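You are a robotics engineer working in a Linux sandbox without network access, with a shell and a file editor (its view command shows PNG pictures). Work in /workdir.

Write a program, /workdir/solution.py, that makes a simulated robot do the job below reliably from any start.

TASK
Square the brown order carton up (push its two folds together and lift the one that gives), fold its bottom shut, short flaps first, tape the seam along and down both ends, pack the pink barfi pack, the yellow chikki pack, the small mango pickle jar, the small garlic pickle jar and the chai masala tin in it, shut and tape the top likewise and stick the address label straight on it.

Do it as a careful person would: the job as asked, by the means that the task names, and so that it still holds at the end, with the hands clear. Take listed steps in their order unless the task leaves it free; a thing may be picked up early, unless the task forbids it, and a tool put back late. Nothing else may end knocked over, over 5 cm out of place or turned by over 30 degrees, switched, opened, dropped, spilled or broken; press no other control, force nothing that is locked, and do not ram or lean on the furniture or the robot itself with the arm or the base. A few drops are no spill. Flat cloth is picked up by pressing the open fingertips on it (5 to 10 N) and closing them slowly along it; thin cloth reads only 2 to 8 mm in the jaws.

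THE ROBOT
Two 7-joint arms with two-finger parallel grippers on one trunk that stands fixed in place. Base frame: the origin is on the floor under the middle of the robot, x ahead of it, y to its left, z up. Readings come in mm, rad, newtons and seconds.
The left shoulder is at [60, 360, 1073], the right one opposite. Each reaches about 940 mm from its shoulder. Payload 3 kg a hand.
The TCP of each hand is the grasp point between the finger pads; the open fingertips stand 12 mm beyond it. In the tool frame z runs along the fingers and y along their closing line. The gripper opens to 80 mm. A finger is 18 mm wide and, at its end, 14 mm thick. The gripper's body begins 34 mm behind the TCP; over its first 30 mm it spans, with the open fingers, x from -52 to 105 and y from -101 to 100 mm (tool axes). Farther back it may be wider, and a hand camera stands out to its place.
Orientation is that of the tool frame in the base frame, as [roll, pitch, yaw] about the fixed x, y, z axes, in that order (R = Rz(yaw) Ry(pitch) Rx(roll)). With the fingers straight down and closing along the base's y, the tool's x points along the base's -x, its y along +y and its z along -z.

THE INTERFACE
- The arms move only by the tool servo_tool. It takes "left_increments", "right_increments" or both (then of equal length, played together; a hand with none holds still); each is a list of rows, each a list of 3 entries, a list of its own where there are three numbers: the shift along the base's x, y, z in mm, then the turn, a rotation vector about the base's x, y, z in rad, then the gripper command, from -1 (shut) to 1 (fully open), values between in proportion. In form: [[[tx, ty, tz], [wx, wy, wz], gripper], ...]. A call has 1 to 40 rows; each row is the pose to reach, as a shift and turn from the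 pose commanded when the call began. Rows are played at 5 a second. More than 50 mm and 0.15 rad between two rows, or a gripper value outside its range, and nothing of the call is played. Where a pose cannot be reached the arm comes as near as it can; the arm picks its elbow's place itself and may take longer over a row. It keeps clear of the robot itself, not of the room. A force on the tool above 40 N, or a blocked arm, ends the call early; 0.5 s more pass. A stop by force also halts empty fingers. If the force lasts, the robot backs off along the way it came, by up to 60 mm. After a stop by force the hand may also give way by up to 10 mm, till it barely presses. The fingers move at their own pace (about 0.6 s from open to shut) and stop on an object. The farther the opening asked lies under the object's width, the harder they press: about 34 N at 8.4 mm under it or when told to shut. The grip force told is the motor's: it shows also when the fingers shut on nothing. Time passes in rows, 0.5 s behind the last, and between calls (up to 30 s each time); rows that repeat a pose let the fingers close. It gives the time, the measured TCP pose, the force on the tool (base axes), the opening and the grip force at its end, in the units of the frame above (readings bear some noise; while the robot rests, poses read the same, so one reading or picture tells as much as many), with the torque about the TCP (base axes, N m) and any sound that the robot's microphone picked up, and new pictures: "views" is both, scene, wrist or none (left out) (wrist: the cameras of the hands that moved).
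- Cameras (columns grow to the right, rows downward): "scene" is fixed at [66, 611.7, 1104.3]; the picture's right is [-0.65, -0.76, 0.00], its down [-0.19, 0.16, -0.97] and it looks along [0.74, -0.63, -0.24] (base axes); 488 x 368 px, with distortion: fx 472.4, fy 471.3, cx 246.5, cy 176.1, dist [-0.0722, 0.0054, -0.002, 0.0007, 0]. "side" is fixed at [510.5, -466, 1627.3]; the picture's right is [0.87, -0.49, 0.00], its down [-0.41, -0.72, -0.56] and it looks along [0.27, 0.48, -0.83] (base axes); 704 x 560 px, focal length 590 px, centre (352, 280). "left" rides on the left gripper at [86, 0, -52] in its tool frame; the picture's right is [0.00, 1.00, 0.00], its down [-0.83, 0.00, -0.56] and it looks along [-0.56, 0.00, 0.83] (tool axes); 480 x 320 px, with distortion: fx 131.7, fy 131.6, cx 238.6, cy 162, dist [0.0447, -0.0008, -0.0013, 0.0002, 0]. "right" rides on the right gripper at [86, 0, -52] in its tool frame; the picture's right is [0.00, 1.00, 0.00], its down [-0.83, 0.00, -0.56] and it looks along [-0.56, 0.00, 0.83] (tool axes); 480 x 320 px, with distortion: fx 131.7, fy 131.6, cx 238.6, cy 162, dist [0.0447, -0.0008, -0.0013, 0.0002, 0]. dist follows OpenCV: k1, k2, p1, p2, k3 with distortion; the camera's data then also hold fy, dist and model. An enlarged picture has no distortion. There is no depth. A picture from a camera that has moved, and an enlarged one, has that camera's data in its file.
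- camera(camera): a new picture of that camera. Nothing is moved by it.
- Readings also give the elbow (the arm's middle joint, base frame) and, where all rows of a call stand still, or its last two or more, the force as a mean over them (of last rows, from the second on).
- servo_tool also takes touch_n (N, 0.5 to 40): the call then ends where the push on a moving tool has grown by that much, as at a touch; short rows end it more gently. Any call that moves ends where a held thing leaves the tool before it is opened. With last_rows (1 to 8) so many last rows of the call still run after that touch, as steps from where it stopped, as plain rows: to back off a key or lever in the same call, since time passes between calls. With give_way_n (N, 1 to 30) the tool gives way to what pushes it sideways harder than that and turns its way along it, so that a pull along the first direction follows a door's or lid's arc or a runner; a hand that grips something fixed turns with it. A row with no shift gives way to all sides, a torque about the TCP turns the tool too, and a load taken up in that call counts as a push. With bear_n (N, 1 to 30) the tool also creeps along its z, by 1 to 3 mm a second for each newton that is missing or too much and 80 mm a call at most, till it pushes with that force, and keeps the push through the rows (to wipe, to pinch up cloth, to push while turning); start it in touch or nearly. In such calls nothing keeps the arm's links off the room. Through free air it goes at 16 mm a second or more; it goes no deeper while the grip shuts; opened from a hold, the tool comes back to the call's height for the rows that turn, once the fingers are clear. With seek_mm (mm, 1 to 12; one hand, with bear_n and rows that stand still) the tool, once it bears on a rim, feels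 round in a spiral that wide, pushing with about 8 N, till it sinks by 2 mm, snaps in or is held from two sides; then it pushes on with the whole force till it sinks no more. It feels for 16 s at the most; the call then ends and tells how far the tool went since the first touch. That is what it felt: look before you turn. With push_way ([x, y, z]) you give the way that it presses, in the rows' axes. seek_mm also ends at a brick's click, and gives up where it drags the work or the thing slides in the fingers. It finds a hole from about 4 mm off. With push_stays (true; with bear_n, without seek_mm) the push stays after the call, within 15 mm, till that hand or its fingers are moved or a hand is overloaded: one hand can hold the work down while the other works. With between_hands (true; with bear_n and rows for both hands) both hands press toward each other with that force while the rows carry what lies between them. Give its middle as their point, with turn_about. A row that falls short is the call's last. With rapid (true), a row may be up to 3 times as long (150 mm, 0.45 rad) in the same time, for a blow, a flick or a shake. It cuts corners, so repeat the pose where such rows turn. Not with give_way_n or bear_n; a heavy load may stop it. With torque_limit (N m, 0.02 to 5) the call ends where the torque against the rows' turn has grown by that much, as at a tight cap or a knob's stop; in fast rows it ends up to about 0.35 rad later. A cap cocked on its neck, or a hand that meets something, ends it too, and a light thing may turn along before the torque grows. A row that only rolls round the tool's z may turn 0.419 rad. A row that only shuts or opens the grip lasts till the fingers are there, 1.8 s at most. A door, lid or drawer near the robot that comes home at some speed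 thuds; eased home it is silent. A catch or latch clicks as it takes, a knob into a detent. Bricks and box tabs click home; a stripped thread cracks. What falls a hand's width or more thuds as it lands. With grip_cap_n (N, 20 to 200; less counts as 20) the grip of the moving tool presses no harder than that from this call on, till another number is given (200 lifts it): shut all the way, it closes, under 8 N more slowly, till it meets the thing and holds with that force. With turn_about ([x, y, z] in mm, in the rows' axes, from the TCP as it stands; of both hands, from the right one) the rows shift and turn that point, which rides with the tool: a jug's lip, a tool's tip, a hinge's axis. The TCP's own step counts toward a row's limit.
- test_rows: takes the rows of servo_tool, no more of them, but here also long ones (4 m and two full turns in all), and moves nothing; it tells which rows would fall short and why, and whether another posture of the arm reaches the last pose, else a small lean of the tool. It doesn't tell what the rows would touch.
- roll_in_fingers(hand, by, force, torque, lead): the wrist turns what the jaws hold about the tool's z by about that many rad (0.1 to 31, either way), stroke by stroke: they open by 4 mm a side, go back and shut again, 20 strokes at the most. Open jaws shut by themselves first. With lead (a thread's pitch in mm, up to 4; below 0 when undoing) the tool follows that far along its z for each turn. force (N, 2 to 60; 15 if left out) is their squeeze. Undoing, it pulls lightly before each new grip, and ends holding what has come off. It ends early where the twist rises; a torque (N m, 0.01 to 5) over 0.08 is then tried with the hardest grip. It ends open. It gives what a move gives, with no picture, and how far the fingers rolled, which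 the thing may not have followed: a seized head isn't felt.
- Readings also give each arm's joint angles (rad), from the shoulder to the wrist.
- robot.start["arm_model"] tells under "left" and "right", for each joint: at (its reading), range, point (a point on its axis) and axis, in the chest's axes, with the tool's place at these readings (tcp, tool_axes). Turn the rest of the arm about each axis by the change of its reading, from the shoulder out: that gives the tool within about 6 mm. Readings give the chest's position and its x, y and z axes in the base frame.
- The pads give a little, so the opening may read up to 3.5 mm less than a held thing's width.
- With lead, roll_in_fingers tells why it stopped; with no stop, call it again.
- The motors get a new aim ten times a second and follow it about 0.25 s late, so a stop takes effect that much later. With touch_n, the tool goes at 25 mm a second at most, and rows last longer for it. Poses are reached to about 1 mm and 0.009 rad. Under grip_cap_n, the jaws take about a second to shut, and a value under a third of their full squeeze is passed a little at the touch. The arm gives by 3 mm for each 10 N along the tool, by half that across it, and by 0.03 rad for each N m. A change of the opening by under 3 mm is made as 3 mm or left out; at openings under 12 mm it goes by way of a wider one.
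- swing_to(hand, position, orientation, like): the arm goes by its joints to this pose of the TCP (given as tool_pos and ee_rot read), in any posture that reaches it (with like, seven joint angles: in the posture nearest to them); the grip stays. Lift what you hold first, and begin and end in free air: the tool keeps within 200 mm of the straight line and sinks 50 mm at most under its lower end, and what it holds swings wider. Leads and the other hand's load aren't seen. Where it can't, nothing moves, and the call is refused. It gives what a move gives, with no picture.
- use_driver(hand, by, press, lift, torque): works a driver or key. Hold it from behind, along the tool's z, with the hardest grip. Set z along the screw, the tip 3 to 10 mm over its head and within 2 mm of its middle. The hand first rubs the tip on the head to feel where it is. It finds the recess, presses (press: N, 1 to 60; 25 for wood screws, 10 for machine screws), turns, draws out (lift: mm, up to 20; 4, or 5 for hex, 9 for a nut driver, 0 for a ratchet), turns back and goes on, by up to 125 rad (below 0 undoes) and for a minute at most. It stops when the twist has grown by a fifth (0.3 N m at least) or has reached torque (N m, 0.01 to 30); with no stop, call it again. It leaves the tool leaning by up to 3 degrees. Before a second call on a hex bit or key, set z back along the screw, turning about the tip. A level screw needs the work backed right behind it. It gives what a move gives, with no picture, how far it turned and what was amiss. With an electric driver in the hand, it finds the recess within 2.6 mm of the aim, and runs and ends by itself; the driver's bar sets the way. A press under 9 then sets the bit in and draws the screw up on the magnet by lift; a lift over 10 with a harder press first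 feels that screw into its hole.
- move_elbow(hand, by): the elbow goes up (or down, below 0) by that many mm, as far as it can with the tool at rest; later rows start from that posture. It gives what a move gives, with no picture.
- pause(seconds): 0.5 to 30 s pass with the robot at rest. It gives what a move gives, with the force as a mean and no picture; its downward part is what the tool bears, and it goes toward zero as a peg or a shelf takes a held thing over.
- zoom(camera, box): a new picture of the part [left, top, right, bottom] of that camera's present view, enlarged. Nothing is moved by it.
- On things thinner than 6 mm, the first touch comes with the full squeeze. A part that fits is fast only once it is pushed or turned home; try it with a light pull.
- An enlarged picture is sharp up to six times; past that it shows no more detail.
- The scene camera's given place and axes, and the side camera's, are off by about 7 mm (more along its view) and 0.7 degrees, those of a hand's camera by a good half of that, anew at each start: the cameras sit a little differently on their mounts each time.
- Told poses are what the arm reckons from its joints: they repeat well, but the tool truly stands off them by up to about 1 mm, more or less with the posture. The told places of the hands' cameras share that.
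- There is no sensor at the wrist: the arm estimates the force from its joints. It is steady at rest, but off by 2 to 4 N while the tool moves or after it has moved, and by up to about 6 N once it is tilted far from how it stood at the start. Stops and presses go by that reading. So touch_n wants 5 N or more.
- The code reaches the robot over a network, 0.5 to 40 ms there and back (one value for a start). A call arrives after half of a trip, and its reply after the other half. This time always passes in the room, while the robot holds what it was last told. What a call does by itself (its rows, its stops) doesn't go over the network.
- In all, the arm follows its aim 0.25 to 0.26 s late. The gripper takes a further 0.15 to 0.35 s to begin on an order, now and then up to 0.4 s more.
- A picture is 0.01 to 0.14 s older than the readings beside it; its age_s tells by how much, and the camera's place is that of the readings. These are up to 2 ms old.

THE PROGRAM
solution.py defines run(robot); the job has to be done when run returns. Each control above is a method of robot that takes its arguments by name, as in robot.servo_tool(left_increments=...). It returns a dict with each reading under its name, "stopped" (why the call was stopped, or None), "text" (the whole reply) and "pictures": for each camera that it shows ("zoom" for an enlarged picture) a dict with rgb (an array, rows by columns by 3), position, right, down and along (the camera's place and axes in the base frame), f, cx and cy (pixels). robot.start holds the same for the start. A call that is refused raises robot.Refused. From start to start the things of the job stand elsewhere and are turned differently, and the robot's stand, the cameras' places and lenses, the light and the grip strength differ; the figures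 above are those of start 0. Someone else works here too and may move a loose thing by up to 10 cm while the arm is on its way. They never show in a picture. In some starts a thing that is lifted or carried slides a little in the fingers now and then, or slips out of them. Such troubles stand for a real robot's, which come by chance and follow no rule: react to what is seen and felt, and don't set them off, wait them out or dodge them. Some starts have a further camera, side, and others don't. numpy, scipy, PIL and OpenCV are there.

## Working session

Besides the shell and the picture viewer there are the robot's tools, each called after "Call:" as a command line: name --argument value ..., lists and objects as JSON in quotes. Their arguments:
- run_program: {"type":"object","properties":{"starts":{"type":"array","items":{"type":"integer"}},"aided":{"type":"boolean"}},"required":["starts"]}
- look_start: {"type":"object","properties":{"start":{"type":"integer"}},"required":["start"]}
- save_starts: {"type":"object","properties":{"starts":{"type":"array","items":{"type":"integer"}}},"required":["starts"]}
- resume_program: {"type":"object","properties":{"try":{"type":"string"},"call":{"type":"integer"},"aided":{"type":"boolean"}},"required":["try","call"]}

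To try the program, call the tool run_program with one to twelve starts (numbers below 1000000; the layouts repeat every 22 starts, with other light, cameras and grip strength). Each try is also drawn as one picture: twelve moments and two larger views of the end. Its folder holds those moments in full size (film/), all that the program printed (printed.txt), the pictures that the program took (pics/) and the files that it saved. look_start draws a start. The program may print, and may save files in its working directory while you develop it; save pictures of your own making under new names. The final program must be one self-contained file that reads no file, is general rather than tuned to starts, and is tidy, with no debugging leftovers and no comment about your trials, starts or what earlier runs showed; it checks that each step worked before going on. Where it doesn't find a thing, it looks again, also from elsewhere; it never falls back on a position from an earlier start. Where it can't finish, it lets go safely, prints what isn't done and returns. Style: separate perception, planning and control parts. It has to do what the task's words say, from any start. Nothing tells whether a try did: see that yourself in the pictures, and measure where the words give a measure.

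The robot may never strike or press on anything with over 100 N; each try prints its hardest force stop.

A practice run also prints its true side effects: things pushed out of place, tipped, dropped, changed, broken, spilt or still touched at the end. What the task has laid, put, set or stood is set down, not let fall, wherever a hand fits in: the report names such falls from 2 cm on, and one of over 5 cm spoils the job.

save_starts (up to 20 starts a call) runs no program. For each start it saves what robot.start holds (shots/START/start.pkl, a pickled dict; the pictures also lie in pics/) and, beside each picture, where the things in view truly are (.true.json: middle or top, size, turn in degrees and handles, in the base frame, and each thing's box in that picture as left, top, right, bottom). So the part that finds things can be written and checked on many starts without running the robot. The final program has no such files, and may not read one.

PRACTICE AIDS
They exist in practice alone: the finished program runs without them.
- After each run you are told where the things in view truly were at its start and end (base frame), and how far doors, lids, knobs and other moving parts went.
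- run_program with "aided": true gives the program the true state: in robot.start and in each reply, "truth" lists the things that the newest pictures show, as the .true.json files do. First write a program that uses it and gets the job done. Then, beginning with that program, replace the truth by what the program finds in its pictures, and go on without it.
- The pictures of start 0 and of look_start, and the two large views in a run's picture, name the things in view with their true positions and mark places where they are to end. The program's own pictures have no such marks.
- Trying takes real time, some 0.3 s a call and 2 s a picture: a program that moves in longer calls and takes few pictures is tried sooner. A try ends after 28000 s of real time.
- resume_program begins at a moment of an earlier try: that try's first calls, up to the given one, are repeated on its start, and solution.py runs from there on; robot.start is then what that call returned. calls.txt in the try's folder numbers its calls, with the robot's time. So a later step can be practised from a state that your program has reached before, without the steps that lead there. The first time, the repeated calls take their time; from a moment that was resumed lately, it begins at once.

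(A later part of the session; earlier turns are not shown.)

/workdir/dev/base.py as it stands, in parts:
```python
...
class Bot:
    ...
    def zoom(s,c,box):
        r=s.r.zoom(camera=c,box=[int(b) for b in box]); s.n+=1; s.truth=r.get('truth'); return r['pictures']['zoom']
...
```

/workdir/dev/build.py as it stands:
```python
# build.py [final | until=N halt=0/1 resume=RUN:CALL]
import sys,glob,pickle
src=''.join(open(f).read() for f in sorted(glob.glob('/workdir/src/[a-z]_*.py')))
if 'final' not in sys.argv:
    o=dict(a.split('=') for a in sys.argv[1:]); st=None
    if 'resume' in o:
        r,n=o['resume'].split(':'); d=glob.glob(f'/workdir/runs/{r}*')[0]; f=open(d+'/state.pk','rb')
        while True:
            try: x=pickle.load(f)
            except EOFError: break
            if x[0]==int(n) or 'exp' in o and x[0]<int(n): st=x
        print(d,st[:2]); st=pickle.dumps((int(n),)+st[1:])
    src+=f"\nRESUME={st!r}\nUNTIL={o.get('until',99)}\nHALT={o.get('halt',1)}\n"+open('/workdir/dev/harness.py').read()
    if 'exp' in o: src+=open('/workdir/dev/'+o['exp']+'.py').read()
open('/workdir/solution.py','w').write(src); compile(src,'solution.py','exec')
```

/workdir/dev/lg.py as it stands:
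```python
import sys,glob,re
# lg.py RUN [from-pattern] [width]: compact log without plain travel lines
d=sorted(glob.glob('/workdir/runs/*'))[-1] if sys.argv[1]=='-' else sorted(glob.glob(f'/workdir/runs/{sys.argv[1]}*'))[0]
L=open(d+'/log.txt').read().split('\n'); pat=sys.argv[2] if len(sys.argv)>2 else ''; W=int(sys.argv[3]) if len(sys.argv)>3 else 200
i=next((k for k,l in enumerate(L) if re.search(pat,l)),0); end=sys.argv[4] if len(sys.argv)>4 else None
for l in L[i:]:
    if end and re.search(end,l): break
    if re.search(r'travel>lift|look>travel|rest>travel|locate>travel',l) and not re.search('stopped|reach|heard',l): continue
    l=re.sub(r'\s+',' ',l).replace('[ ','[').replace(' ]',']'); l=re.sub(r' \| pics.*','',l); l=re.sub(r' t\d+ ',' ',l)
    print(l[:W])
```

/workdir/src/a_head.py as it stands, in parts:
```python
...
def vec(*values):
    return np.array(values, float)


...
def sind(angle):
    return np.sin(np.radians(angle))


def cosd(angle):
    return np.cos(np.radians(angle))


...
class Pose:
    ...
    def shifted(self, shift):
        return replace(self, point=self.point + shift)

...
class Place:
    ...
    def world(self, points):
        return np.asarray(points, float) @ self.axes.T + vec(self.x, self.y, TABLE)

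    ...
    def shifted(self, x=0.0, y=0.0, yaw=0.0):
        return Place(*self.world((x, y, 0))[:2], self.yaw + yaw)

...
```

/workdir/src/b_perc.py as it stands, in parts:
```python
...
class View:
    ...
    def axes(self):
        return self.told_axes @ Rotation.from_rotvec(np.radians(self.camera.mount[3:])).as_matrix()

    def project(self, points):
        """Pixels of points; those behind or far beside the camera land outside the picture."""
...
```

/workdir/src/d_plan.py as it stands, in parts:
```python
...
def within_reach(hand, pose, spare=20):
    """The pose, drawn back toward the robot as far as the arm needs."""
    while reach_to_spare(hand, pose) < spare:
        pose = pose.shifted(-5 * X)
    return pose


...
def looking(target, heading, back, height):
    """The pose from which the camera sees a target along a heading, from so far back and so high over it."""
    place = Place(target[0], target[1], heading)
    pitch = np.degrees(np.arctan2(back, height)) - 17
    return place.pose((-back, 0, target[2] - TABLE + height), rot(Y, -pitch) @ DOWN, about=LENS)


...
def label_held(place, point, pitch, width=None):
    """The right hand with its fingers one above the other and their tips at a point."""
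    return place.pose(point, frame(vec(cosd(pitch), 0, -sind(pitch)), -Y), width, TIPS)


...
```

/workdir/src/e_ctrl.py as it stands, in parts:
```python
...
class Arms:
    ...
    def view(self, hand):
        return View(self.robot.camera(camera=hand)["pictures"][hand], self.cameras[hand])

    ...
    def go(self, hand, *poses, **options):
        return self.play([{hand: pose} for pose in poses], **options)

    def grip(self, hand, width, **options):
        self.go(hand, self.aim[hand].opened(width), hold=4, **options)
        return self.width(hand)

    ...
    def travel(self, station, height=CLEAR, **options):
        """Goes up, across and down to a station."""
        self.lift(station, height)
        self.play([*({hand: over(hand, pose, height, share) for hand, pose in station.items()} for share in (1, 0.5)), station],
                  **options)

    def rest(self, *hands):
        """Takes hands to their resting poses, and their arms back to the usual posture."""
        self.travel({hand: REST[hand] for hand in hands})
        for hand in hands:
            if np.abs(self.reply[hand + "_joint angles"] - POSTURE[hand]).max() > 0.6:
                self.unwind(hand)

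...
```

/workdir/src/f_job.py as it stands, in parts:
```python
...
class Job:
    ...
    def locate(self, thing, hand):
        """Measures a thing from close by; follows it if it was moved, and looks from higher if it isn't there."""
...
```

```bash
cd /workdir/dev; python3 lg.py 083_start2 "== 18" 190 | sed 's/ | .*in\[/ in[/' | cut -c1-120; echo; python3 lg.py 083_start11 "== 17" 190 "isn't on"| sed 's/ | .*in\[/ in[/' | cut -c1-120;  for s in 1 6; do python3 lg.py 083_start$s "== (6|16) " 230 | grep -B6 -m1 '!!' | sed 's/ | .*in\[/ in[/' | cut -c1-230; done; python3 lg.py 083_start1 "== 1 " 200 "== 2" | grep -A1 -B3 "None" | cut -c1-220
```

```text
== 18 smooth the label #490 t1170
 find_carton -> (659.4,-53.1,-24.8) skew88.8 [108.4 105.6 101.4 113.1] in[660.0, -54.0, 748.0]y155.0 ftof=90 btof=90 rto
 find_thing address label -> (655.5,-97.6,-23.8) | [656.0, -98.0, 845.0]y-114.0t0
 find_label address label -> (655.5,-97.6,-23.8) | [656.0, -98.0, 845.0]y-114.0t0
#497 smooth_label>travel r[659.2 -89.9 873.9] F[1.6 0. 1.9] w0.0 
#498 g>smooth_label r[659.4 -90.5 871.4] F[2.3 0.1 2.9] w0.0 
#499 g>smooth_label r[659.5 -89.7 857.4] F[1.1 -0.7 4.9] w0.0 
#500 g>smooth_label r[660.7 -90.7 857.3] F[3.6 -2.4 7.6] w79.3 
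#501 g>smooth_label r[659.3 -89.6 870.9] F[1.2 0.6 0.3] w80.0 
#502 g>smooth_label r[652. -106.9 871.5] F[0. 0.2 0.9] w0.0 
#503 g>smooth_label r[652.2 -106.4 857.7] F[-0.5 -0.6 5.4] w0.0 
#504 g>smooth_label r[653.7 -106.8 857.2] F[2.8 -1.9 7.3] w79.2 
#505 g>smooth_label r[651.9 -106.5 871.8] F[0.8 -0.2 0.3] w79.8 
#506 g>smooth_label r[666.8 -73.4 870.8] F[0.5 0.3 1.2] w0.0 
#507 g>smooth_label r[666.9 -73.4 857.3] F[-0.2 0.3 5.6] w0.0 
#508 g>smooth_label r[667.9 -73.5 857.3] F[4.1 -1.1 9.] w79.3 
#509 g>smooth_label r[666.1 -73.8 871.1] F[1.2 0.3 1.1] w80.0 
#510 g>smooth_label r[644.1 -122.7 870.8] F[0.8 0.2 1.8] w0.0 
#511 g>smooth_label r[644.6 -123. 856.9] F[1.6 -0.2 3.2] w0.0 
#512 g>smooth_label r[645.2 -123.6 856.7] F[2.7 -1.8 8.1] w79.0 
#513 g>smooth_label r[644.8 -122.7 870.9] F[1.2 0.4 0.2] w79.6 
 find_carton -> (579.9,-9.2,-40.2) skew89.1 [108.4 108.9 109.4 116.7] in[581.0, -10.0, 748.0]y140.0 btof=90 rtof=90 ltof
 find_thing address label -> (564.1,-50.4,-39.2) | [565.0, -51.0, 845.0]y-129.0t0
 find_label address label -> (564.1,-50.4,-39.2) | [565.0, -51.0, 845.0]y-129.0t0
== 19 bring the hands clear #517 t1210
#520 rest>unwind l[520.2 300.2 1080.7] F[-2.7 0.1 -1.5] w79.3 r[520.3 -380.3 1080.8] F[1.2 0.9 1.9] w79.6 
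== end #520 t1219


== 17 stick the label on #497 t1183
 plan_labelling -> (673.7,-58.5,-24.2) 0.0s
 find_thing address label -> (800.2,-323.2,1.4) | [799.0, -324.0, 815.0]y-89.0t0
#506 stick_label>travel r[711.7 -325.1 859.6] F[-0.9 -0.9 0.9] w39.8 
#507 g>stick_label r[747. -324.1 831.3] F[-1.5 -0.9 0.9] w39.8 
#508 stick_label>grip r[743.7 -323.5 835.6] F[3.5 1.6 7.3] w0.8 g44.9 stopped in row 1 (right hand): the force on the to
!! stopped in row 1 (right hand): the force on the tool passed its limit at 40 N (the readings are from after the stop);
#509 let_go>wait l[519.8 300.1 1080.3] F[2.4 1.8 -0.5] w80.0 r[743.7 -323.5 835.6] F[2.6 1. 7.4] w0.8 
#510 let_go>grip r[744. -323. 835.9] F[0.8 1. -0.1] w11.3 g0.1 
#511 _run_code>let_go r[730.5 -324.3 841.4] F[-0.8 1.1 0.1] w11.3 
#512 let_go>lift l[520. 300. 1080.3] F[3. 2. 0.2] w80.0 
#514 let_go>lift r[730.6 -323.7 1056.6] F[-0.3 1.7 0.8] w11.3 
#517 rest>unwind l[519.9 300. 1080.3] F[3.1 1.6 -0.6] w80.0 r[519.3 -379.7 1080.3] F[3. 0.9 -1.] w11.3 
#518 look_afresh>travel l[642.4 68. 1055.8] F[2.8 1.9 -0.9] w80.0 r[694.8 -186.9 1055.4] F[0.5 0.5 -0.8] w11.3 
 find_carton -> (674.0,-58.3,-24.1) skew89.3 [90.2 105.8 91.2 89.6] in[674.0, -59.0, 748.0]y156.0 ftof=90 btof=90 rtof=9
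 find_carton -> (674.0,-58.3,-24.1) skew89.3 [90.2 105.8 91.2 89.6] in[674.0, -59.0, 748.0]y156.0 ftof=90 btof=90 rtof=9
 find_carton_among -> (674.0,-58.3,-24.1) skew89.3 [90.2 105.8 91.2 89.6] in[674.0, -59.0, 748.0]y156.0 ftof=90 btof=90 
== 17 stick the label on #520 t1225
 plan_labelling -> (674.0,-58.3,-24.1) 0.0s
 find_thing address label -> (803.4,-321.2,2.0) | [803.0, -322.0, 815.0]y-88.0t1
#529 stick_label>travel r[715.6 -324.5 859.6] F[0.8 1.7 1.4] w40.2 
#530 g>stick_label r[751.5 -323. 831.7] F[0.5 -0.2 2.] w40.2 
#531 stick_label>grip r[751.5 -323. 831.7] F[0.1 1.2 2.7] w7.4 g44.9 
#532 g>stick_label r[726.7 -324. 902.3] F[0. 0.4 0.2] w7.4 
#534 lay_label>travel r[649.5 -94.2 984.8] F[-0.2 -0.9 3.1] w7.4 
#535 stick_label>lay_label r[617.8 -80. 872.9] F[-1. 1.2 2.5] w7.4 
#536 lay_label>grip r[617.7 -80. 872.9] F[-0.9 1.4 2.6] w12.5 g0.3 
#537 stick_label>lay_label r[581.3 -64. 873.3] F[2.8 -0.6 0.8] w12.5 
#538 stick_label>lay_label r[573.2 -60.2 956.9] F[0.1 1.6 1.2] w12.5 
 find_carton -> (673.9,-58.6,-24.1) skew89.5 [91. 107.9 87.8 88.] in[674.0, -59.0, 748.0]y156.0 ftof=90 btof=90 rtof=90 
 find_thing address label -> None | [730.0, -168.0, 1023.0]y-81.0t40
 find_label address label -> None | [730.0, -168.0, 1023.0]y-81.0t40
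 find_thing tape gun -> (819.2,-519.1,18.5) | [858.0, -488.0, 769.0]y19.0t0
#470 take_gun>descend r[827.7 -515.1 766.9] F[0.2 2.1 -0.5] w52.2 
#471 take_gun>grip r[827.9 -515.6 767.2] F[0.4 2.1 -0.1] w27.0 g0.1 
#472 tape>take_gun r[844.2 -509.9 766.8] F[0.6 2.5 0.8] w27.0 
#473 seize>grip r[845.1 -509.9 767.4] F[-0.2 2.2 -0.3] w21.8 g44.1 M[-0.32, -0.4, 0.13] 
#474 tape>take_gun r[842.7 -509.1 987.7] F[-0.5 1.8 -4.7] w21.8 M[-0.74, -0.03, -0.02] right hand out of reach, approached as far as the arm can: row 12 (row 12: the arm is stretched; short by 10.0 mm and 0.0 rad)
!! a pose is out of reach
 find_thing tape gun -> (813.6,-539.0,-5.9) | [863.0, -526.0, 769.0]y-6.0t0
#136 take_gun>descend r[823.3 -539. 766.8] F[0.2 1.4 0.5] w51.9 
#137 take_gun>grip r[822.9 -539. 767.2] F[0.3 1.5 0.] w26.9 g0.1 
#138 tape>take_gun r[839.8 -540.2 767.1] F[0.2 1.3 0.4] w26.9 
#139 seize>grip r[839.3 -540.2 767.] F[0.3 0.7 1.1] w22.0 g31.9 M[-0.26, 0.1, 0.05] 
#140 tape>take_gun r[838.4 -539.9 978.5] F[1.2 1.4 -4.1] w21.9 M[-0.3, 0.58, 0.03] right hand out of reach, approached as far as the arm can: row 12 (row 12: the arm is stretched; short by 20.0 mm and 0.0 rad)
!! a pose is out of reach
== 1 square the carton up #15 t19
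 plan_squaring -> [(722.5,-52.1,2.1) 108] 0.1s
#17 approach_carton>travel l[714.3 170.2 813.4] F[0.8 -0.9 -0.2] w48.1 r[731.2 -276.3 813.7] F[-1.3 2.5 -0.5] w48.1 
 find_carton -> None | C[719.0, 32.0, 742.0]y-88.0t0 in[675.0, 31.0, 828.0]y-88.0 lwa=2 rwa=2 bwa=178
 find_carton -> (722.4,-51.6,2.3) skew2.0 [0. -0.8 -0. 1.] | C[719.0, 32.0, 742.0]y-88.0t0 in[675.0, 31.0, 828.0]y-88.0 bwa=178 lwa=2 rwa=2
--
#38 g>square_up l[717.6 86.1 884.4] F[-0.5 -0.3 -0.1] w48.1 
#39 square_up>wait l[717.6 86.1 884.4] F[-0.5 -0.3 -0.1] w48.1 r[731.9 -307.9 915.6] F[1. 2.4 0.] w48.1 
#40 g>square_up l[721. -25.3 943.8] F[-1.2 0.1 -1.6] w48.1 
 find_carton -> None | C[719.0, -10.0, 742.0]y-88.0t1 in[674.0, -12.0, 829.0]y-88.0 bwa=143 lwa=37 rwa=37 rtof=2
 find_carton -> None | C[719.0, -10.0, 742.0]y-88.0t1 in[674.0, -12.0, 829.0]y-88.0 bwa=143 lwa=37 rwa=37 rtof=2
 find_carton -> None | C[719.0, -10.0, 742.0]y-88.0t1 in[674.0, -12.0, 829.0]y-88.0 bwa=143 lwa=37 rwa=37 rtof=2
!! the carton isn't as expected
--
#52 let_go>lift l[715.9 58.7 1169.6] F[0.1 -0.8 -1.5] w48.1 
#54 let_go>lift r[709.6 -207.6 1170.3] F[0.3 3.2 -0.4] w48.1 
#56 look_afresh>travel l[691.4 51.5 1101.5] F[0.1 -1.2 -1.4] w48.1 r[742.9 -204.6 1100.9] F[0.6 1.5 0.3] w48.1 
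 find_carton -> None | C[719.0, -10.0, 742.0]y-88.0t1 in[674.0, -12.0, 829.0]y-88.0 bwa=143 lwa=37 rwa=37 rtof=2
 find_carton -> None | C[719.0, -10.0, 742.0]y-88.0t1 in[674.0, -12.0, 829.0]y-88.0 bwa=143 lwa=37 rwa=37 rtof=2
 find_carton -> None | C[719.0, -10.0, 742.0]y-88.0t1 in[674.0, -12.0, 829.0]y-88.0 bwa=143 lwa=37 rwa=37 rtof=2
 find_carton -> (721.7,-77.0,2.3) skew36.9 [-0.8 -2.7 -0. 1.3] | C[719.0, -10.0, 742.0]y-88.0t1 in[674.0, -12.0, 829.0]y-88.0 bwa=143 lwa=37 rwa=37 rtof=2
 find_carton -> (721.7,-77.0,2.3) skew36.9 [-0.8 -2.6 -0. 1.3] | C[719.0, -10.0, 742.0]y-88.0t1 in[674.0, -12.0, 829.0]y-88.0 bwa=143 lwa=37 rwa=37 rtof=2
 find_carton -> (721.8,-77.0,2.3) skew37.0 [-0.7 -2. -0. 1.1] | C[719.0, -10.0, 742.0]y-88.0t1 in[674.0, -12.0, 829.0]y-88.0 bwa=143 lwa=37 rwa=37 rtof=2
 find_carton -> None | C[719.0, -10.0, 742.0]y-88.0t1 in[674.0, -12.0, 829.0]y-88.0 bwa=143 lwa=37 rwa=37 rtof=2
 find_carton -> None | C[719.0, -10.0, 742.0]y-88.0t1 in[674.0, -12.0, 829.0]y-88.0 bwa=143 lwa=37 rwa=37 rtof=2
 find_carton -> (721.7,-77.0,2.3) skew36.9 [-0.8 -2.6 0. 0.4] | C[719.0, -10.0, 742.0]y-88.0t1 in[674.0, -12.0, 829.0]y-88.0 bwa=143 lwa=37 rwa=37 rtof=2
 find_carton -> (721.7,-77.0,2.3) skew36.9 [-0.8 -2.6 0. 0.4] | C[719.0, -10.0, 742.0]y-88.0t1 in[674.0, -12.0, 829.0]y-88.0 bwa=143 lwa=37 rwa=37 rtof=2
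 find_carton -> None | C[719.0, -10.0, 742.0]y-88.0t1 in[674.0, -12.0, 829.0]y-88.0 bwa=143 lwa=37 rwa=37 rtof=2
 find_carton -> None | C[719.0, -10.0, 742.0]y-88.0t1 in[674.0, -12.0, 829.0]y-88.0 bwa=143 lwa=37 rwa=37 rtof=2
 find_carton_among -> (721.8,-77.0,2.3) skew37.0 [-0.7 -2. -0. 1.1] | C[719.0, -10.0, 742.0]y-88.0t1 in[674.0, -12.0, 829.0]y-88.0 bwa=143 lwa=37 rwa=37 rtof=2
--
#74 g>square_up l[715.9 68.4 884.9] F[-0.3 -1.5 -0.9] w48.1 
#75 square_up>wait l[715.9 68.3 884.9] F[-0.4 -1.6 -0.7] w48.1 r[731.9 -326. 916.2] F[0.9 2.8 0.8] w48.1 
#76 g>square_up l[720. -43.1 943.9] F[-1.1 -0.9 -1.1] w48.1 
 find_carton -> None | C[722.0, -23.0, 743.0]y-87.0t1 in[675.0, -25.0, 829.0]y-87.0 bwa=140 lwa=40 rwa=40 rtof=2
 find_carton -> None | C[722.0, -23.0, 743.0]y-87.0t1 in[675.0, -25.0, 829.0]y-87.0 bwa=140 lwa=40 rwa=40 rtof=2
 find_carton -> None | C[722.0, -23.0, 743.0]y-87.0t1 in[675.0, -25.0, 829.0]y-87.0 bwa=140 lwa=40 rwa=40 rtof=2
!! the carton isn't as expected
--
#88 let_go>lift l[704.3 40.4 1172.3] F[-0.1 -1.6 -0.5] w48.1 
#90 let_go>lift r[708.3 -226.5 1171.7] F[1.9 1.2 2.4] w48.1 
#92 look_afresh>travel l[690.3 33.9 1103.] F[0.2 -0.7 -1.] w48.1 r[742.7 -221.9 1102.2] F[2.5 2.7 3.1] w48.1 
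 find_carton -> None | C[722.0, -23.0, 743.0]y-87.0t1 in[675.0, -25.0, 829.0]y-87.0 bwa=140 lwa=40 rwa=40 rtof=2
 find_carton -> None | C[722.0, -23.0, 743.0]y-87.0t1 in[675.0, -25.0, 829.0]y-87.0 bwa=140 lwa=40 rwa=40 rtof=2
 find_carton -> None | C[722.0, -23.0, 743.0]y-87.0t1 in[675.0, -25.0, 829.0]y-87.0 bwa=140 lwa=40 rwa=40 rtof=2
 find_carton -> (724.2,-86.6,2.9) skew40.3 [-0.9 -2.7 3.7 1.5] | C[722.0, -23.0, 743.0]y-87.0t1 in[675.0, -25.0, 829.0]y-87.0 bwa=140 lwa=40 rwa=40 rtof=2
 find_carton -> (724.2,-86.6,2.9) skew40.3 [-0.9 -2.7 3.8 1.5] | C[722.0, -23.0, 743.0]y-87.0t1 in[675.0, -25.0, 829.0]y-87.0 bwa=140 lwa=40 rwa=40 rtof=2
 find_carton -> (724.3,-86.6,2.9) skew40.4 [-0.8 -2.5 3.3 1.3] | C[722.0, -23.0, 743.0]y-87.0t1 in[675.0, -25.0, 829.0]y-87.0 bwa=140 lwa=40 rwa=40 rtof=2
 find_carton -> None | C[722.0, -23.0, 743.0]y-87.0t1 in[675.0, -25.0, 829.0]y-87.0 bwa=140 lwa=40 rwa=40 rtof=2
 find_carton -> None | C[722.0, -23.0, 743.0]y-87.0t1 in[675.0, -25.0, 829.0]y-87.0 bwa=140 lwa=40 rwa=40 rtof=2
 find_carton -> (724.2,-86.6,2.9) skew40.4 [-0.9 -2.6 3.7 0.4] | C[722.0, -23.0, 743.0]y-87.0t1 in[675.0, -25.0, 829.0]y-87.0 bwa=140 lwa=40 rwa=40 rtof=2
 find_carton -> (724.2,-86.6,2.9) skew40.4 [-0.9 -2.6 3.7 0.3] | C[722.0, -23.0, 743.0]y-87.0t1 in[675.0, -25.0, 829.0]y-87.0 bwa=140 lwa=40 rwa=40 rtof=2
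 find_carton -> None | C[722.0, -23.0, 743.0]y-87.0t1 in[675.0, -25.0, 829.0]y-87.0 bwa=140 lwa=40 rwa=40 rtof=2
 find_carton -> None | C[722.0, -23.0, 743.0]y-87.0t1 in[675.0, -25.0, 829.0]y-87.0 bwa=140 lwa=40 rwa=40 rtof=2
 find_carton_among -> (724.2,-86.6,2.9) skew40.3 [-0.9 -2.7 3.8 1.5] | C[722.0, -23.0, 743.0]y-87.0t1 in[675.0, -25.0, 829.0]y-87.0 bwa=140 lwa=40 rwa=40 rtof=2
```

```bash
cd /workdir/dev; python3 lg.py 083_start1 "== 1 " 130 "== 2" | grep -v "find_\|let_go\|look_\|rest>" | sed 's/g>square_up//; s/ w4[78].[0-9]//g' | awk 'NR<22 || NR>42' | cut -c1-110; echo; python3 lg.py 083_start2 "== 1 " 130 "== 2" | grep -v "find_\|let_go\|look_\|rest>" | sed 's/g>square_up//; s/ w4[78].[0-9]//g' | tail -13 | cut -c1-110; grep -h "right wall turns" ../runs/083_start1/*.txt | head -1 | cut -c1-50
```

```text
== 1 square the carton up #15 t19
 plan_squaring -> [(722.5,-52.1,2.1) 108] 0.1s
#17 approach_carton>travel l[714.3 170.2 813.4] F[0.8 -0.9 -0.2] r[731.2 -276.3 813.7] F[-1.3 2.5 -0.5] 
#25 approach_carton>travel l[714.4 169.8 813.5] F[0.6 1.6 -0.9] r[730.7 -275.7 813.4] F[-0.4 0.4 1.] 
#26  l[714.1 170.1 761.4] F[0. 0.1 -0.2] r[730.7 -276.2 762.] F[-0.5 1.7 -0.1] 
#27  l[713.9 164.6 753.6] F[0.1 0.2 0.] r[730.5 -270.3 753.5] F[0.5 1.3 0.] 
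#28  l[716.4 160.4 753.5] F[-3.1 24.9 3.] r[731.1 -266.4 753.8] F[1.5 -23.7 1.8] 
#29  l[714.4 164. 753.2] F[0.1 3.1 -2.2] r[728.8 -225. 867.4] F[-1. -3.5 1.7] 
#30  l[718.5 73.4 759.8] F[-1.6 2.3 0.] r[729.5 -241.7 913.8] F[1.2 -4.4 0.] 
#31  l[717.8 89.2 762.3] F[-0.5 2.2 0.] r[728.7 -210.3 908.7] F[2.7 -3.1 2.8] 
#32  r[728.4 -210.9 878.2] F[0.5 -5.2 3.] 
#33  r[728.9 -210.8 864.8] F[1.7 -4.3 3.8] 
#34 square_up>bear r[729.9 -211.2 863.3] F[-0.9 -5.7 14.7] 
#35  l[720.6 -25.1 944.3] F[1.4 0.5 -0.1] 
#36  l[721.2 -25.2 928.1] F[0. -0.3 5.1] 
#37  r[731.7 -308.1 915.6] F[1. 2.8 -0.3] 
#38  l[717.6 86.1 884.4] F[-0.5 -0.3 -0.1] 
#39 square_up>wait l[717.6 86.1 884.4] F[-0.5 -0.3 -0.1] r[731.9 -307.9 915.6] F[1. 2.4 0.] 
#40  l[721. -25.3 943.8] F[-1.2 0.1 -1.6] 
!! the carton isn't as expected
== 1 square the carton up #58 t129
#98  l[713.5 131.7 762.] F[-0.4 -0.5 1.] r[735.3 -300.4 875.6] F[-0.5 0.6 1.6] 
#99  l[713.1 125.1 754.7] F[0. 0. 0.5] r[735.1 -295. 867.8] F[0.5 0.9 1.3] 
#100  l[714.5 109.1 753.3] F[1. 3.2 -0.7] r[733.9 -277.2 868.5] F[-0.4 -1.7 2.1] 
#101  l[714.5 109.1 753.3] F[0.8 3.2 -0.7] r[733.8 -277.2 868.5] F[-0.5 -1.6 2.2] 
#102  l[717.6 53.5 758.4] F[0.5 -0.1 0.7] r[733.1 -259.5 913.4] F[0.7 0.4 3.] 
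#103  l[717. 68.7 762.] F[-0.5 2.4 -0.7] r[732. -227.9 908.8] F[1.8 -3. 2.8] 
#104  r[731.7 -228.9 877.5] F[2. -4.6 2.2] 
#105  r[732.3 -228.8 864.9] F[1.6 -6.8 3.7] 
#106 square_up>bear r[732.9 -229.5 863.6] F[-1. -7.2 14.6] 
#107  l[721.8 -44. 943.7] F[-0.7 -0.2 -1.6] 
#108  l[721.6 -44.3 928.4] F[-1.2 -0.6 5.5] 
#109  r[736.8 -326.2 915.8] F[-0.4 1.3 1.] 
#110  l[716.5 67.1 884.3] F[-0.6 -2.1 1.5] 
#111 square_up>wait l[716.5 67.1 884.4] F[-0.7 -1.9 1.5] r[736.7 -326.3 915.4] F[-0.5 1.3 1.2] 
#112  l[721.9 -44.5 943.5] F[0.6 -1.3 -1.6] 

#39  l[638.5 156.9 754.7] F[3.4 27.5 2.7] r[548.9 -259.7 753.9] F[-7.2 -31.2 6.1] 
#40  l[637.9 159.8 753.9] F[-1.2 4.2 0.1] r[556.5 -220.4 867.3] F[0.5 -2.9 -0.3] 
#41  l[619.9 71.1 759.6] F[-2.4 3.9 -0.1] r[553.6 -236.7 914.9] F[-0.4 -3.9 2.9] 
#42  l[622.5 85.6 762.3] F[0.1 5.3 0.] r[560.2 -205.6 908.6] F[0.2 -4.9 -0.1] 
#43  r[560.1 -206.6 877.7] F[-2. -7. 1.8] 
#44  r[560.3 -206.1 864.6] F[-0.8 -7.8 1.7] 
#45 square_up>bear r[560.9 -206.3 863.] F[-3.6 -8.9 14.6] 
#46  l[598.1 -25.1 944.2] F[-1.7 0.7 1.] 
#47  l[597.9 -25.5 928.8] F[-2.1 -0.3 8.5] 
#48  r[539.5 -302.6 916.4] F[1.4 0.1 -0.3] 
#49  l[621.9 84.2 884.5] F[-0.7 0.1 1.6] 
#50 square_up>wait l[621.8 84.1 884.5] F[-1.3 0. 1.3] r[539.8 -302.1 916.2] F[1.2 0. -0.3] 
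#51  l[597.6 -24.9 943.3] F[-2.6 0.5 0.5] 
```

```bash
cd /workdir/dev; cat > x7.py <<'E'
def experiment(j):
    a=j.arms
    a.rest('left')
    j.locate(j.label,'right'); L=j.label.place
    p=L.world((-45,0,80))
    a.travel({'left':within_reach('left',looking(p,-80,230,110))},hold=2)
    def hz(size=24):
        v=a.view('left'); u=v.project(p)
        a.robot.zoom(camera='left',box=[int(u[0]-size*1.3),int(u[1]-size),int(u[0]+size*1.3),int(u[1]+size)])
    P=38; ax=vec(cosd(P),0,-sind(P)); n=vec(sind(P),0,cosd(P))
    def at(th,d,w):
        E=vec(-33-24*cosd(th),0,75+24*sind(th))
        return label_held(L,E+d*ax+w/2*n,P,w)
    a.travel({'right':at(-14,-30,22)},step=30)
    a.go('right',at(-14,13,22),step=5,hold=2); hz()
    for th,w in ((-6,22),(0,22),(8,22),(16,17),(24,12)):
        a.go('right',at(th,13,w),step=3,hold=3)
        if th in(0,24): hz()
    a.grip('right',0); hz()
    held=a.aim['right']; along=L.axes[:,0]
    a.go("right", held.shifted(10 * Z - 15 * along), step=3,hold=1); hz()
    a.go("right", held.shifted(70 * Z - 25 * along), step=6,hold=1); hz(50)
E
python3 build.py resume=083_start4:448 exp=x7
```

```text
/workdir/runs/083_start4 (448, 17)
```

Call:
resume_program --try "083_start4" --call 448 --aided true

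```text
start 4: the program ran to its end; ended at 1137 s after 31 calls; force stops 0; side effects: order label is still touched; picture: runs/084_start4/film.png
truly, at the start (base frame, mm): brown order carton middle [737.0, 11.0, 742.0], turned -106.0 degrees; pink barfi pack middle [796.0, 334.0, 758.0], turned -4.0 degrees; brown order carton inside top [694.0, 23.0, 828.0], turned -106.0 degrees; yellow chikki pack middle [898.0, 168.0, 755.0], turned -21.0 degrees; small mango pickle jar middle [661.0, 253.0, 761.0], turned -61.0 degrees; small garlic pickle jar middle [689.0, 369.0, 761.0], turned -96.0 degrees; chai masala tin middle [795.0, 226.0, 761.0], turned -106.0 degrees; address label middle [832.0, -308.0, 815.0], turned -89.0 degrees; brown order carton back wall middle [691.0, -153.0, 752.0], turned to 178.0 degrees (shut 90.0, open 0.0); brown order carton right bottom flap middle [595.0, -162.0, 745.0], turned to -0.0 degrees (shut 90.0, open 0.0); brown order carton back bottom flap middle [601.0, -127.0, 752.0], turned to 0.0 degrees (shut 90.0, open 0.0); brown order carton back top flap middle [781.0, -178.0, 752.0], turned to 0.0 degrees (shut 90.0, open 0.0); label feeder middle [858.0, -307.0, 777.0], turned -89.0 degrees; brown order carton left bottom flap middle [660.0, 69.0, 749.0], turned to 0.0 degrees (shut 90.0, open 0.0); brown order carton front bottom flap middle [647.0, 36.0, 742.0], turned to 0.0 degrees (shut 90.0, open 0.0); brown order carton front top flap middle [827.0, -14.0, 742.0], turned to 0.0 degrees (shut 90.0, open 0.0)
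truly, at the end (base frame, mm): brown order carton middle [635.0, -133.0, 792.0], turned 159.0 degrees; pink barfi pack middle [758.0, -56.0, 765.0], turned -111.0 degrees; brown order carton inside top [665.0, -52.0, 748.0], turned 159.0 degrees; yellow chikki pack middle [675.0, -25.0, 758.0], turned -111.0 degrees; small mango pickle jar middle [647.0, -97.0, 765.0], turned -172.0 degrees; small garlic pickle jar middle [590.0, 8.0, 769.0], turned 151.0 degrees; chai masala tin middle [569.0, -48.0, 768.0], turned -31.0 degrees; address label middle [793.0, -308.0, 860.0], turned -89.0 degrees; brown order carton left top flap middle [739.0, -79.0, 839.0], turned to 90.0 degrees (shut 90.0, open 0.0); label feeder middle [858.0, -307.0, 777.0], turned -89.0 degrees; brown order carton front top flap middle [650.0, -93.0, 843.0], turned to 90.2 degrees (shut 90.0, open 0.0); brown order carton left wall middle [779.0, -94.0, 792.0], turned to 89.8 degrees (shut 90.0, open 0.0); brown order carton back top flap middle [680.0, -11.0, 843.0], turned to 90.3 degrees (shut 90.0, open 0.0); brown order carton left bottom flap middle [739.0, -79.0, 745.0], turned to 89.7 degrees (shut 90.0, open 0.0); red tape gun middle [831.0, -479.0, 769.0], turned -6.0 degrees; brown order carton right top flap middle [591.0, -24.0, 839.0], turned to 90.0 degrees (shut 90.0, open 0.0)
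truly, parts that move: brown order carton back wall turns from 90 (shut) to 0 (open) degrees: 178 at the start, 47.5 to 178 on the way, 90.2 at the end; brown order carton right bottom flap turns from 90 (shut) to 0 (open) degrees: -0 at the start, -0 to 115.5 on the way, 89.7 at the end; brown order carton back bottom flap turns from 90 (shut) to 0 (open) degrees: 0 at the start, -0.2 to 90.3 on the way, 90 at the end; brown order carton back top flap turns from 90 (shut) to 0 (open) degrees: 0 at the start, -0.4 to 90.3 on the way, 90.3 at the end; brown order carton left bottom flap turns from 90 (shut) to 0 (open) degrees: 0 at the start, 0 to 116.4 on the way, 89.7 at the end; brown order carton front bottom flap turns from 90 (shut) to 0 (open) degrees: 0 at the start, -0.2 to 90.3 on the way, 90 at the end; brown order carton front top flap turns from 90 (shut) to 0 (open) degrees: 0 at the start, 0 to 90.3 on the way, 90.2 at the end; brown order carton left wall turns from 90 (shut) to 0 (open) degrees: 2 at the start, 2 to 132.5 on the way, 89.8 at the end
```

```bash
cd /workdir/dev; python3 lg.py 084 "find_thing" 120 | cut -c1-120; python3 mont.py 084 3 480 zoom
```

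```text
 find_thing address label -> (832.7,-306.5,0.7) | [832.0, -308.0, 815.0]y-89.0t0
#456 experiment>travel l[734.4 -176. 958.] F[1.5 -0.9 2.6] w79.5 
#458 experiment>travel r[749.9 -308.1 842.9] F[-1.5 -2. 0.2] w22.0 
#459 steps>experiment r[784.3 -307.8 817.1] F[-2.8 -1.3 -0.6] w22.0 
#462 steps>experiment r[783.4 -307.6 820.3] F[-2. -1.1 -0.6] w22.0 
#463 steps>experiment r[783.3 -307.6 822.9] F[-2.2 -0.2 -0.4] w22.0 
#466 steps>experiment r[783.6 -307.7 826.2] F[-2.3 -1.1 -1.4] w22.0 
#467 steps>experiment r[783.2 -307.7 827.2] F[-2.8 -0.8 -0.7] w17.0 
#468 steps>experiment r[782.6 -307.9 828.2] F[-2.7 -1.9 -1.9] w12.0 
#471 experiment>grip r[784.9 -307.8 834.8] F[0.7 -1.3 11.1] w0.2 g43.1 
#474 steps>experiment r[767.2 -307.9 838.] F[-2.7 -2.2 -1.5] w0.2 
#477 steps>experiment r[757.2 -308. 898.2] F[-3. -0.8 -1.7] w0.2 
== end #479 t1137

/workdir/runs/084_start4 6
```

View /tmp/a.png

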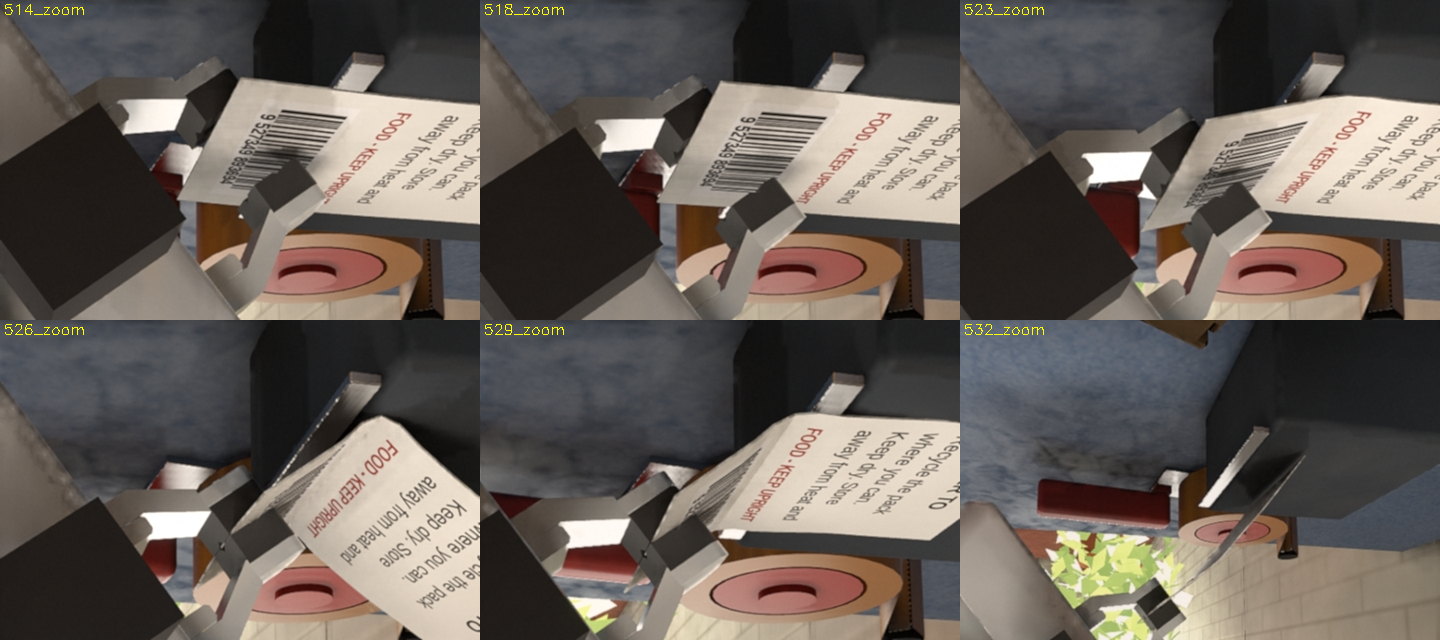

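```bash
cd /workdir/dev; python3 lg.py 083_start12 "== 6 " 330 "== 7" | grep -v "find_carton\|look_\|rest>\|lift \|hold_down\|descend\|take_gun>grip" | sed 's/; the commanded.*//; s/ l\[[^]]*\] F\[[^]]*\] w[0-9.]*//' | head -48| cut -c1-170
```

```text
== 6 tape the bottom #110 t306
#112 tape>travel 
 find_thing tape gun -> (711.1,-478.9,-2.4) |
#123 approach>travel r[719.5 -478.8 836.4] F[-0.1 -0.6 -0.3] w51.8 
 find_thing tape gun -> (710.8,-479.3,-2.4) | [758.0, -463.0, 769.0]y-2.0t0
#127 tape>take_gun r[737.6 -479.4 766.6] F[-1.1 -0.3 0.] w26.9 
#128 seize>grip r[737. -479.5 766.1] F[-0.4 -1. 0.3] w21.8 g44.6 M[0.23, 0.16, -0.06] 
#129 tape>take_gun r[737.2 -479.7 904.9] F[-0.2 0.5 -0.1] w0.0 stopped in row 8 (right hand): the held thing left the tool
!! stopped in row 8 (right hand): the held thing left the tool
#130 let_go>wait r[737.3 -479.9 904.6] F[0.1 0.4 -1.] w0.0 
#131 let_go>grip g0.0 
#132 _run_code>let_go 
#133 let_go>grip r[737.4 -479.9 904.3] F[0.2 0.4 -0.9] w9.9 g0.0 
#134 _run_code>let_go r[737.3 -479.8 919.6] F[-0.4 0.6 -0.3] w9.9 
== 6 tape the bottom #142 t365
#144 tape>travel 
 find_thing tape gun -> (706.6,-540.7,18.5) |
 find_thing tape gun -> (706.8,-540.6,18.6) |
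#161 approach>travel r[713.5 -537.9 836.9] F[-0.4 0.2 0.9] w51.8 
 find_thing tape gun -> (706.9,-541.0,18.6) | [746.0, -508.0, 769.0]y19.0t0
#165 tape>take_gun r[731. -532.2 767.3] F[-3.2 -1.8 0.5] w26.9 
#166 seize>grip r[730.7 -532.7 766.7] F[-0.2 -0.2 0.6] w21.8 g44.6 M[-0.12, 0.04, 0.13] 
#167 tape>take_gun r[730.7 -532.7 1016.7] F[-0.8 -0.3 -0.5] w0.0 stopped in row 13 (right hand): the held thing left the tool
!! stopped in row 13 (right hand): the held thing left the tool
#168 let_go>wait r[730.7 -532.5 1016.9] F[-0.8 -0.2 -0.4] w0.0 
#169 let_go>grip g0.0 
#170 _run_code>let_go 
#171 let_go>grip r[731. -532.6 1016.6] F[-1. 0. -0.4] w9.9 g0.0 
#172 _run_code>let_go r[730.6 -532.3 1031.8] F[-0.2 0.3 -1.1] w9.9 
== 6 tape the bottom #180 t431
#182 tape>travel 
 find_thing tape gun -> (758.0,-618.3,47.1) |
 find_thing tape gun -> (758.1,-618.5,47.2) |
#199 approach>travel r[763.2 -612.4 837.5] F[-0.6 0.1 -0.4] w51.8 
 find_thing tape gun -> (758.3,-618.2,47.4) | [777.0, -571.0, 769.0]y47.0t0
#203 tape>take_gun r[775.2 -599.6 767.5] F[-1.5 -1.3 0.1] w26.6 
#204 seize>grip r[774.7 -599.5 768.1] F[0.1 -1.5 -0.1] w21.8 g45.3 M[0.12, -0.06, 0.05] 
#205 tape>take_gun r[774.8 -599.5 846.4] F[-0.8 0.6 0.8] w0.0 stopped in row 5 (right hand): the held thing left the tool
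!! stopped in row 5 (right hand): the held thing left the tool
#206 let_go>wait r[774.9 -599.4 846.4] F[-0.5 0.5 0.8] w0.0 
#207 let_go>grip g0.2 
#208 _run_code>let_go 
#209 let_go>grip r[775.2 -599.5 846.1] F[-0.3 0.5 0.8] w9.9 g0.1 
#210 _run_code>let_go r[775. -599.6 861.4] F[-0.4 0. -0.9] w9.9 
== 6 tape the bottom #218 t497
#220 tape>travel 
 find_thing tape gun -> (757.9,-610.4,43.4) |
#231 approach>travel r[764. -604.8 837.3] F[-1.6 -0.8 -0.1] w52.5 
```

```bash
cd /workdir/dev; python3 lg.py 083_start9 "== 6 " 330 "== 7" | grep -v "find_carton\|look_\|rest>\|lift \|hold_down\|descend\|take_gun>grip" | sed 's/; the commanded.*//; s/ l\[[^]]*\] F\[[^]]*\] w[0-9.]*//' | head -36| cut -c1-150; for s in 9 11; do python3 lg.py 083_start$s "== 9 " 300 "== 14" | grep -B3 -A22 '!!' | grep -v "find_carton\|look_\|rest>\|lift " | sed 's/; the commanded.*//' | cut -c1-170 | head -16; done
```

```text
== 6 tape the bottom #121 t326
#123 tape>travel 
 find_thing tape gun -> (707.2,-400.8,6.0) |
#134 approach>travel r[715.9 -400.1 836.8] F[-1.2 -1.3 -1.1] w51.5 
 find_thing tape gun -> (707.4,-401.2,5.9) | [753.0, -379.0, 769.0]y6.0t0
#138 tape>take_gun r[733.7 -397.8 767.2] F[-1. 1. -1.5] w26.5 
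#139 seize>grip r[733.6 -398.1 766.6] F[-0.7 1. -1.5] w22.0 g22.7 M[-0.07, -0.14, -0.17] 
#140 tape>take_gun r[733.7 -398.2 1017.4] F[0.4 -0.8 -6.1] w22.0 M[0.03, 0.25, -0.04] 
#141 tape>tape_far_end r[802.2 -268.8 1155.] F[-1.8 -3. -6.3] w22.0 M[0.45, 0.33, -0.06] 
#142 tape>tape_far_end r[887.6 -140.4 1024.] F[-3.8 -1.5 -4.5] w22.0 M[0.34, 0.28, -0.19] 
#143 tape_far_end>feel r[883.5 -138.9 1024.7] F[-2. -3.5 -4.8] w22.0 M[0.37, 0.14, -0.05] 
#144 tape_far_end>feel r[880.6 -137.8 1025.] F[-1.3 -3.3 -5.6] w22.0 M[0.47, 0.17, -0.04] 
#145 tape_far_end>feel r[879.1 -136.7 1025.2] F[1.1 -4.5 -6.] w22.0 M[0.35, -0.12, 0.02] 
#146 tape_far_end>roll r[873.4 -135. 1066.9] F[0.2 -4.6 -5.6] w22.5 M[0.15, -0.36, -0.16] 
!! the tape didn't take on the far end
#147 let_go>wait r[873.4 -135.1 1066.9] F[0.3 -4.5 -5.5] w22.5 M[0.15, -0.39, -0.18] 
#148 let_go>grip g0.1 
#149 _run_code>let_go 
#154 let_go>put_back r[649.7 -400.2 1099.9] F[0.2 0.4 -4.8] w22.0 M[-0.12, 0.24, -0.13] 
#155 put_back>set_down r[727.3 -398. 789.1] F[0. 1.3 -4.9] w22.0 M[-0.19, 0.2, -0.1] 
#156 set_down>release r[728.4 -398.5 767.6] F[-0.7 -2.8 -2.3] w22.0 M[0.24, -0.18, -0.1] 
#157 release>grip r[728.4 -398.5 767.2] F[0.3 -2.3 -0.3] w52.0 g0.1 
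#158 put_back>set_down r[727.8 -398.3 837.3] F[-2.9 -0.9 -0.3] w52.0 
== 6 tape the bottom #163 t412
#165 tape>travel 
 find_thing tape gun -> (709.0,-400.1,6.2) |
#176 approach>travel r[717.3 -398.6 837.1] F[0. -1.3 -0.9] w52.0 
 find_thing tape gun -> (709.7,-400.6,6.2) | [755.0, -378.0, 769.0]y6.0t0
#180 tape>take_gun r[735.3 -396.8 767.] F[-2.7 0.2 0.6] w27.0 
#181 seize>grip r[735.3 -396.7 766.3] F[0.8 0.1 -1.4] w22.0 g23.3 M[-0.09, -0.19, 0.05] 
#182 tape>take_gun r[735.1 -397. 1016.1] F[-0.7 -2. -2.5] w22.0 M[0.05, 0.2, -0.07] 
#183 tape>tape_far_end r[791.8 -266.6 1155.6] F[-2.8 -3.5 -5.6] w22.0 M[0.4, 0.23, -0.12] 
#184 tape>tape_far_end r[879.5 -139.1 1024.9] F[-3.7 -3. -5.] w22.0 M[0.46, 0.24, -0.21] 
#185 tape_far_end>feel r[874.8 -137.1 1024.9] F[-1.7 -3.3 -4.8] w22.0 M[0.42, 0.27, -0.05] 
#186 tape_far_end>feel r[872.5 -135.7 1024.7] F[-1.2 -2.8 -4.5] w22.0 M[0.32, 0.2, -0.01] 
#187 tape_far_end>feel r[870.1 -135.5 1024.7] F[1.4 -2.9 -3.9] w22.0 M[0.29, -0.11, -0.07] 
#340 pick>descend l[883.1 240.6 767.7] F[2.1 -0.8 -0.2] w72.5 
#341 seize>grip l[883.1 240.6 767.7] F[2. -1.2 0.] w49.8 g23.1 
#342 take>pick l[882.5 239.6 827.2] F[1.2 -1.3 -0.9] w38.8 stopped in row 3 (left hand): the held thing left the tool
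!! stopped in row 3 (left hand): the held thing left the tool
#343 let_go>wait l[882.6 239.8 827.2] F[1. -1.3 -0.7] w0.0 r[519.3 -379.9 1079.9] F[0.7 -0.1 -1.4] w40.0 
#344 let_go>grip l[882.7 239.8 827.3] F[1. -1.3 -0.8] w10.0 g0.0 
#345 _run_code>let_go l[876.8 238.7 841.1] F[0.7 0.3 -0.8] w10.0 
== 12 pack the goods #352 t813
 find_packed chikki pack -> None | [897.0, 243.0, 755.0]y8.0t0
 find_thing chikki pack -> (896.3,241.9,8.0) | [897.0, 243.0, 755.0]y8.0t0
 plan_grasp -> [(896.3,241.9,8.0) -180 22 -15] 0.0s
 plan_stopover -> (760.0,240.0,0.0) 0.0s
#358 approach>travel l[881.7 240. 826.6] F[2.9 1.2 -0.4] w71.8 
 find_thing chikki pack -> (897.0,242.0,8.4) | [897.0, 243.0, 755.0]y8.0t0
#360 pick>descend l[881.6 239.9 766.9] F[-0.1 0.2 1.1] w71.8 
#361 seize>grip l[881.5 239.9 767.] F[-0.1 0.4 1.] w49.8 g23.1 
#307 pick>descend l[760.6 222.3 767.6] F[1.1 0.1 0.5] w71.8 
#308 seize>grip l[760.6 222.2 767.8] F[1.4 -0.2 -0.2] w49.5 g44.8 
#309 take>pick l[759.7 221.9 827.5] F[-0.1 1.7 -0.2] w39.8 stopped in row 3 (left hand): the held thing left the tool
!! stopped in row 3 (left hand): the held thing left the tool
#310 let_go>wait l[760. 221.9 827.2] F[-0.1 1.6 -0.2] w0.0 r[520.2 -379.8 1079.4] F[0.9 1.4 -1.3] w39.8 
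#311 let_go>grip l[759.9 221.8 827.2] F[-0.1 1.6 -0.3] w10.1 g0.0 
#312 _run_code>let_go l[760.1 221.7 842.3] F[0.7 0.5 -1.3] w10.1 
== 12 pack the goods #319 t751
 find_packed chikki pack -> None | [761.0, 222.0, 755.0]y0.0t0
 find_thing chikki pack -> (759.9,222.0,-0.7) | [761.0, 222.0, 755.0]y0.0t0
 plan_grasp -> [(759.9,222.0,-0.7) -180 0 0] 0.0s
#325 approach>travel l[759.8 222.7 826.8] F[0.6 0.6 0.3] w71.8 
 find_thing chikki pack -> (759.6,222.2,-0.1) | [761.0, 222.0, 755.0]y0.0t0
#327 pick>descend l[759.6 222.1 767.6] F[0.8 2.1 -1.3] w71.8 
#328 seize>grip l[759.5 222.1 767.6] F[1.4 1.8 -1.2] w49.5 g45.3 
#329 take>pick l[759.5 222.6 826.4] F[2.8 1.8 -1.4] w49.5 
```

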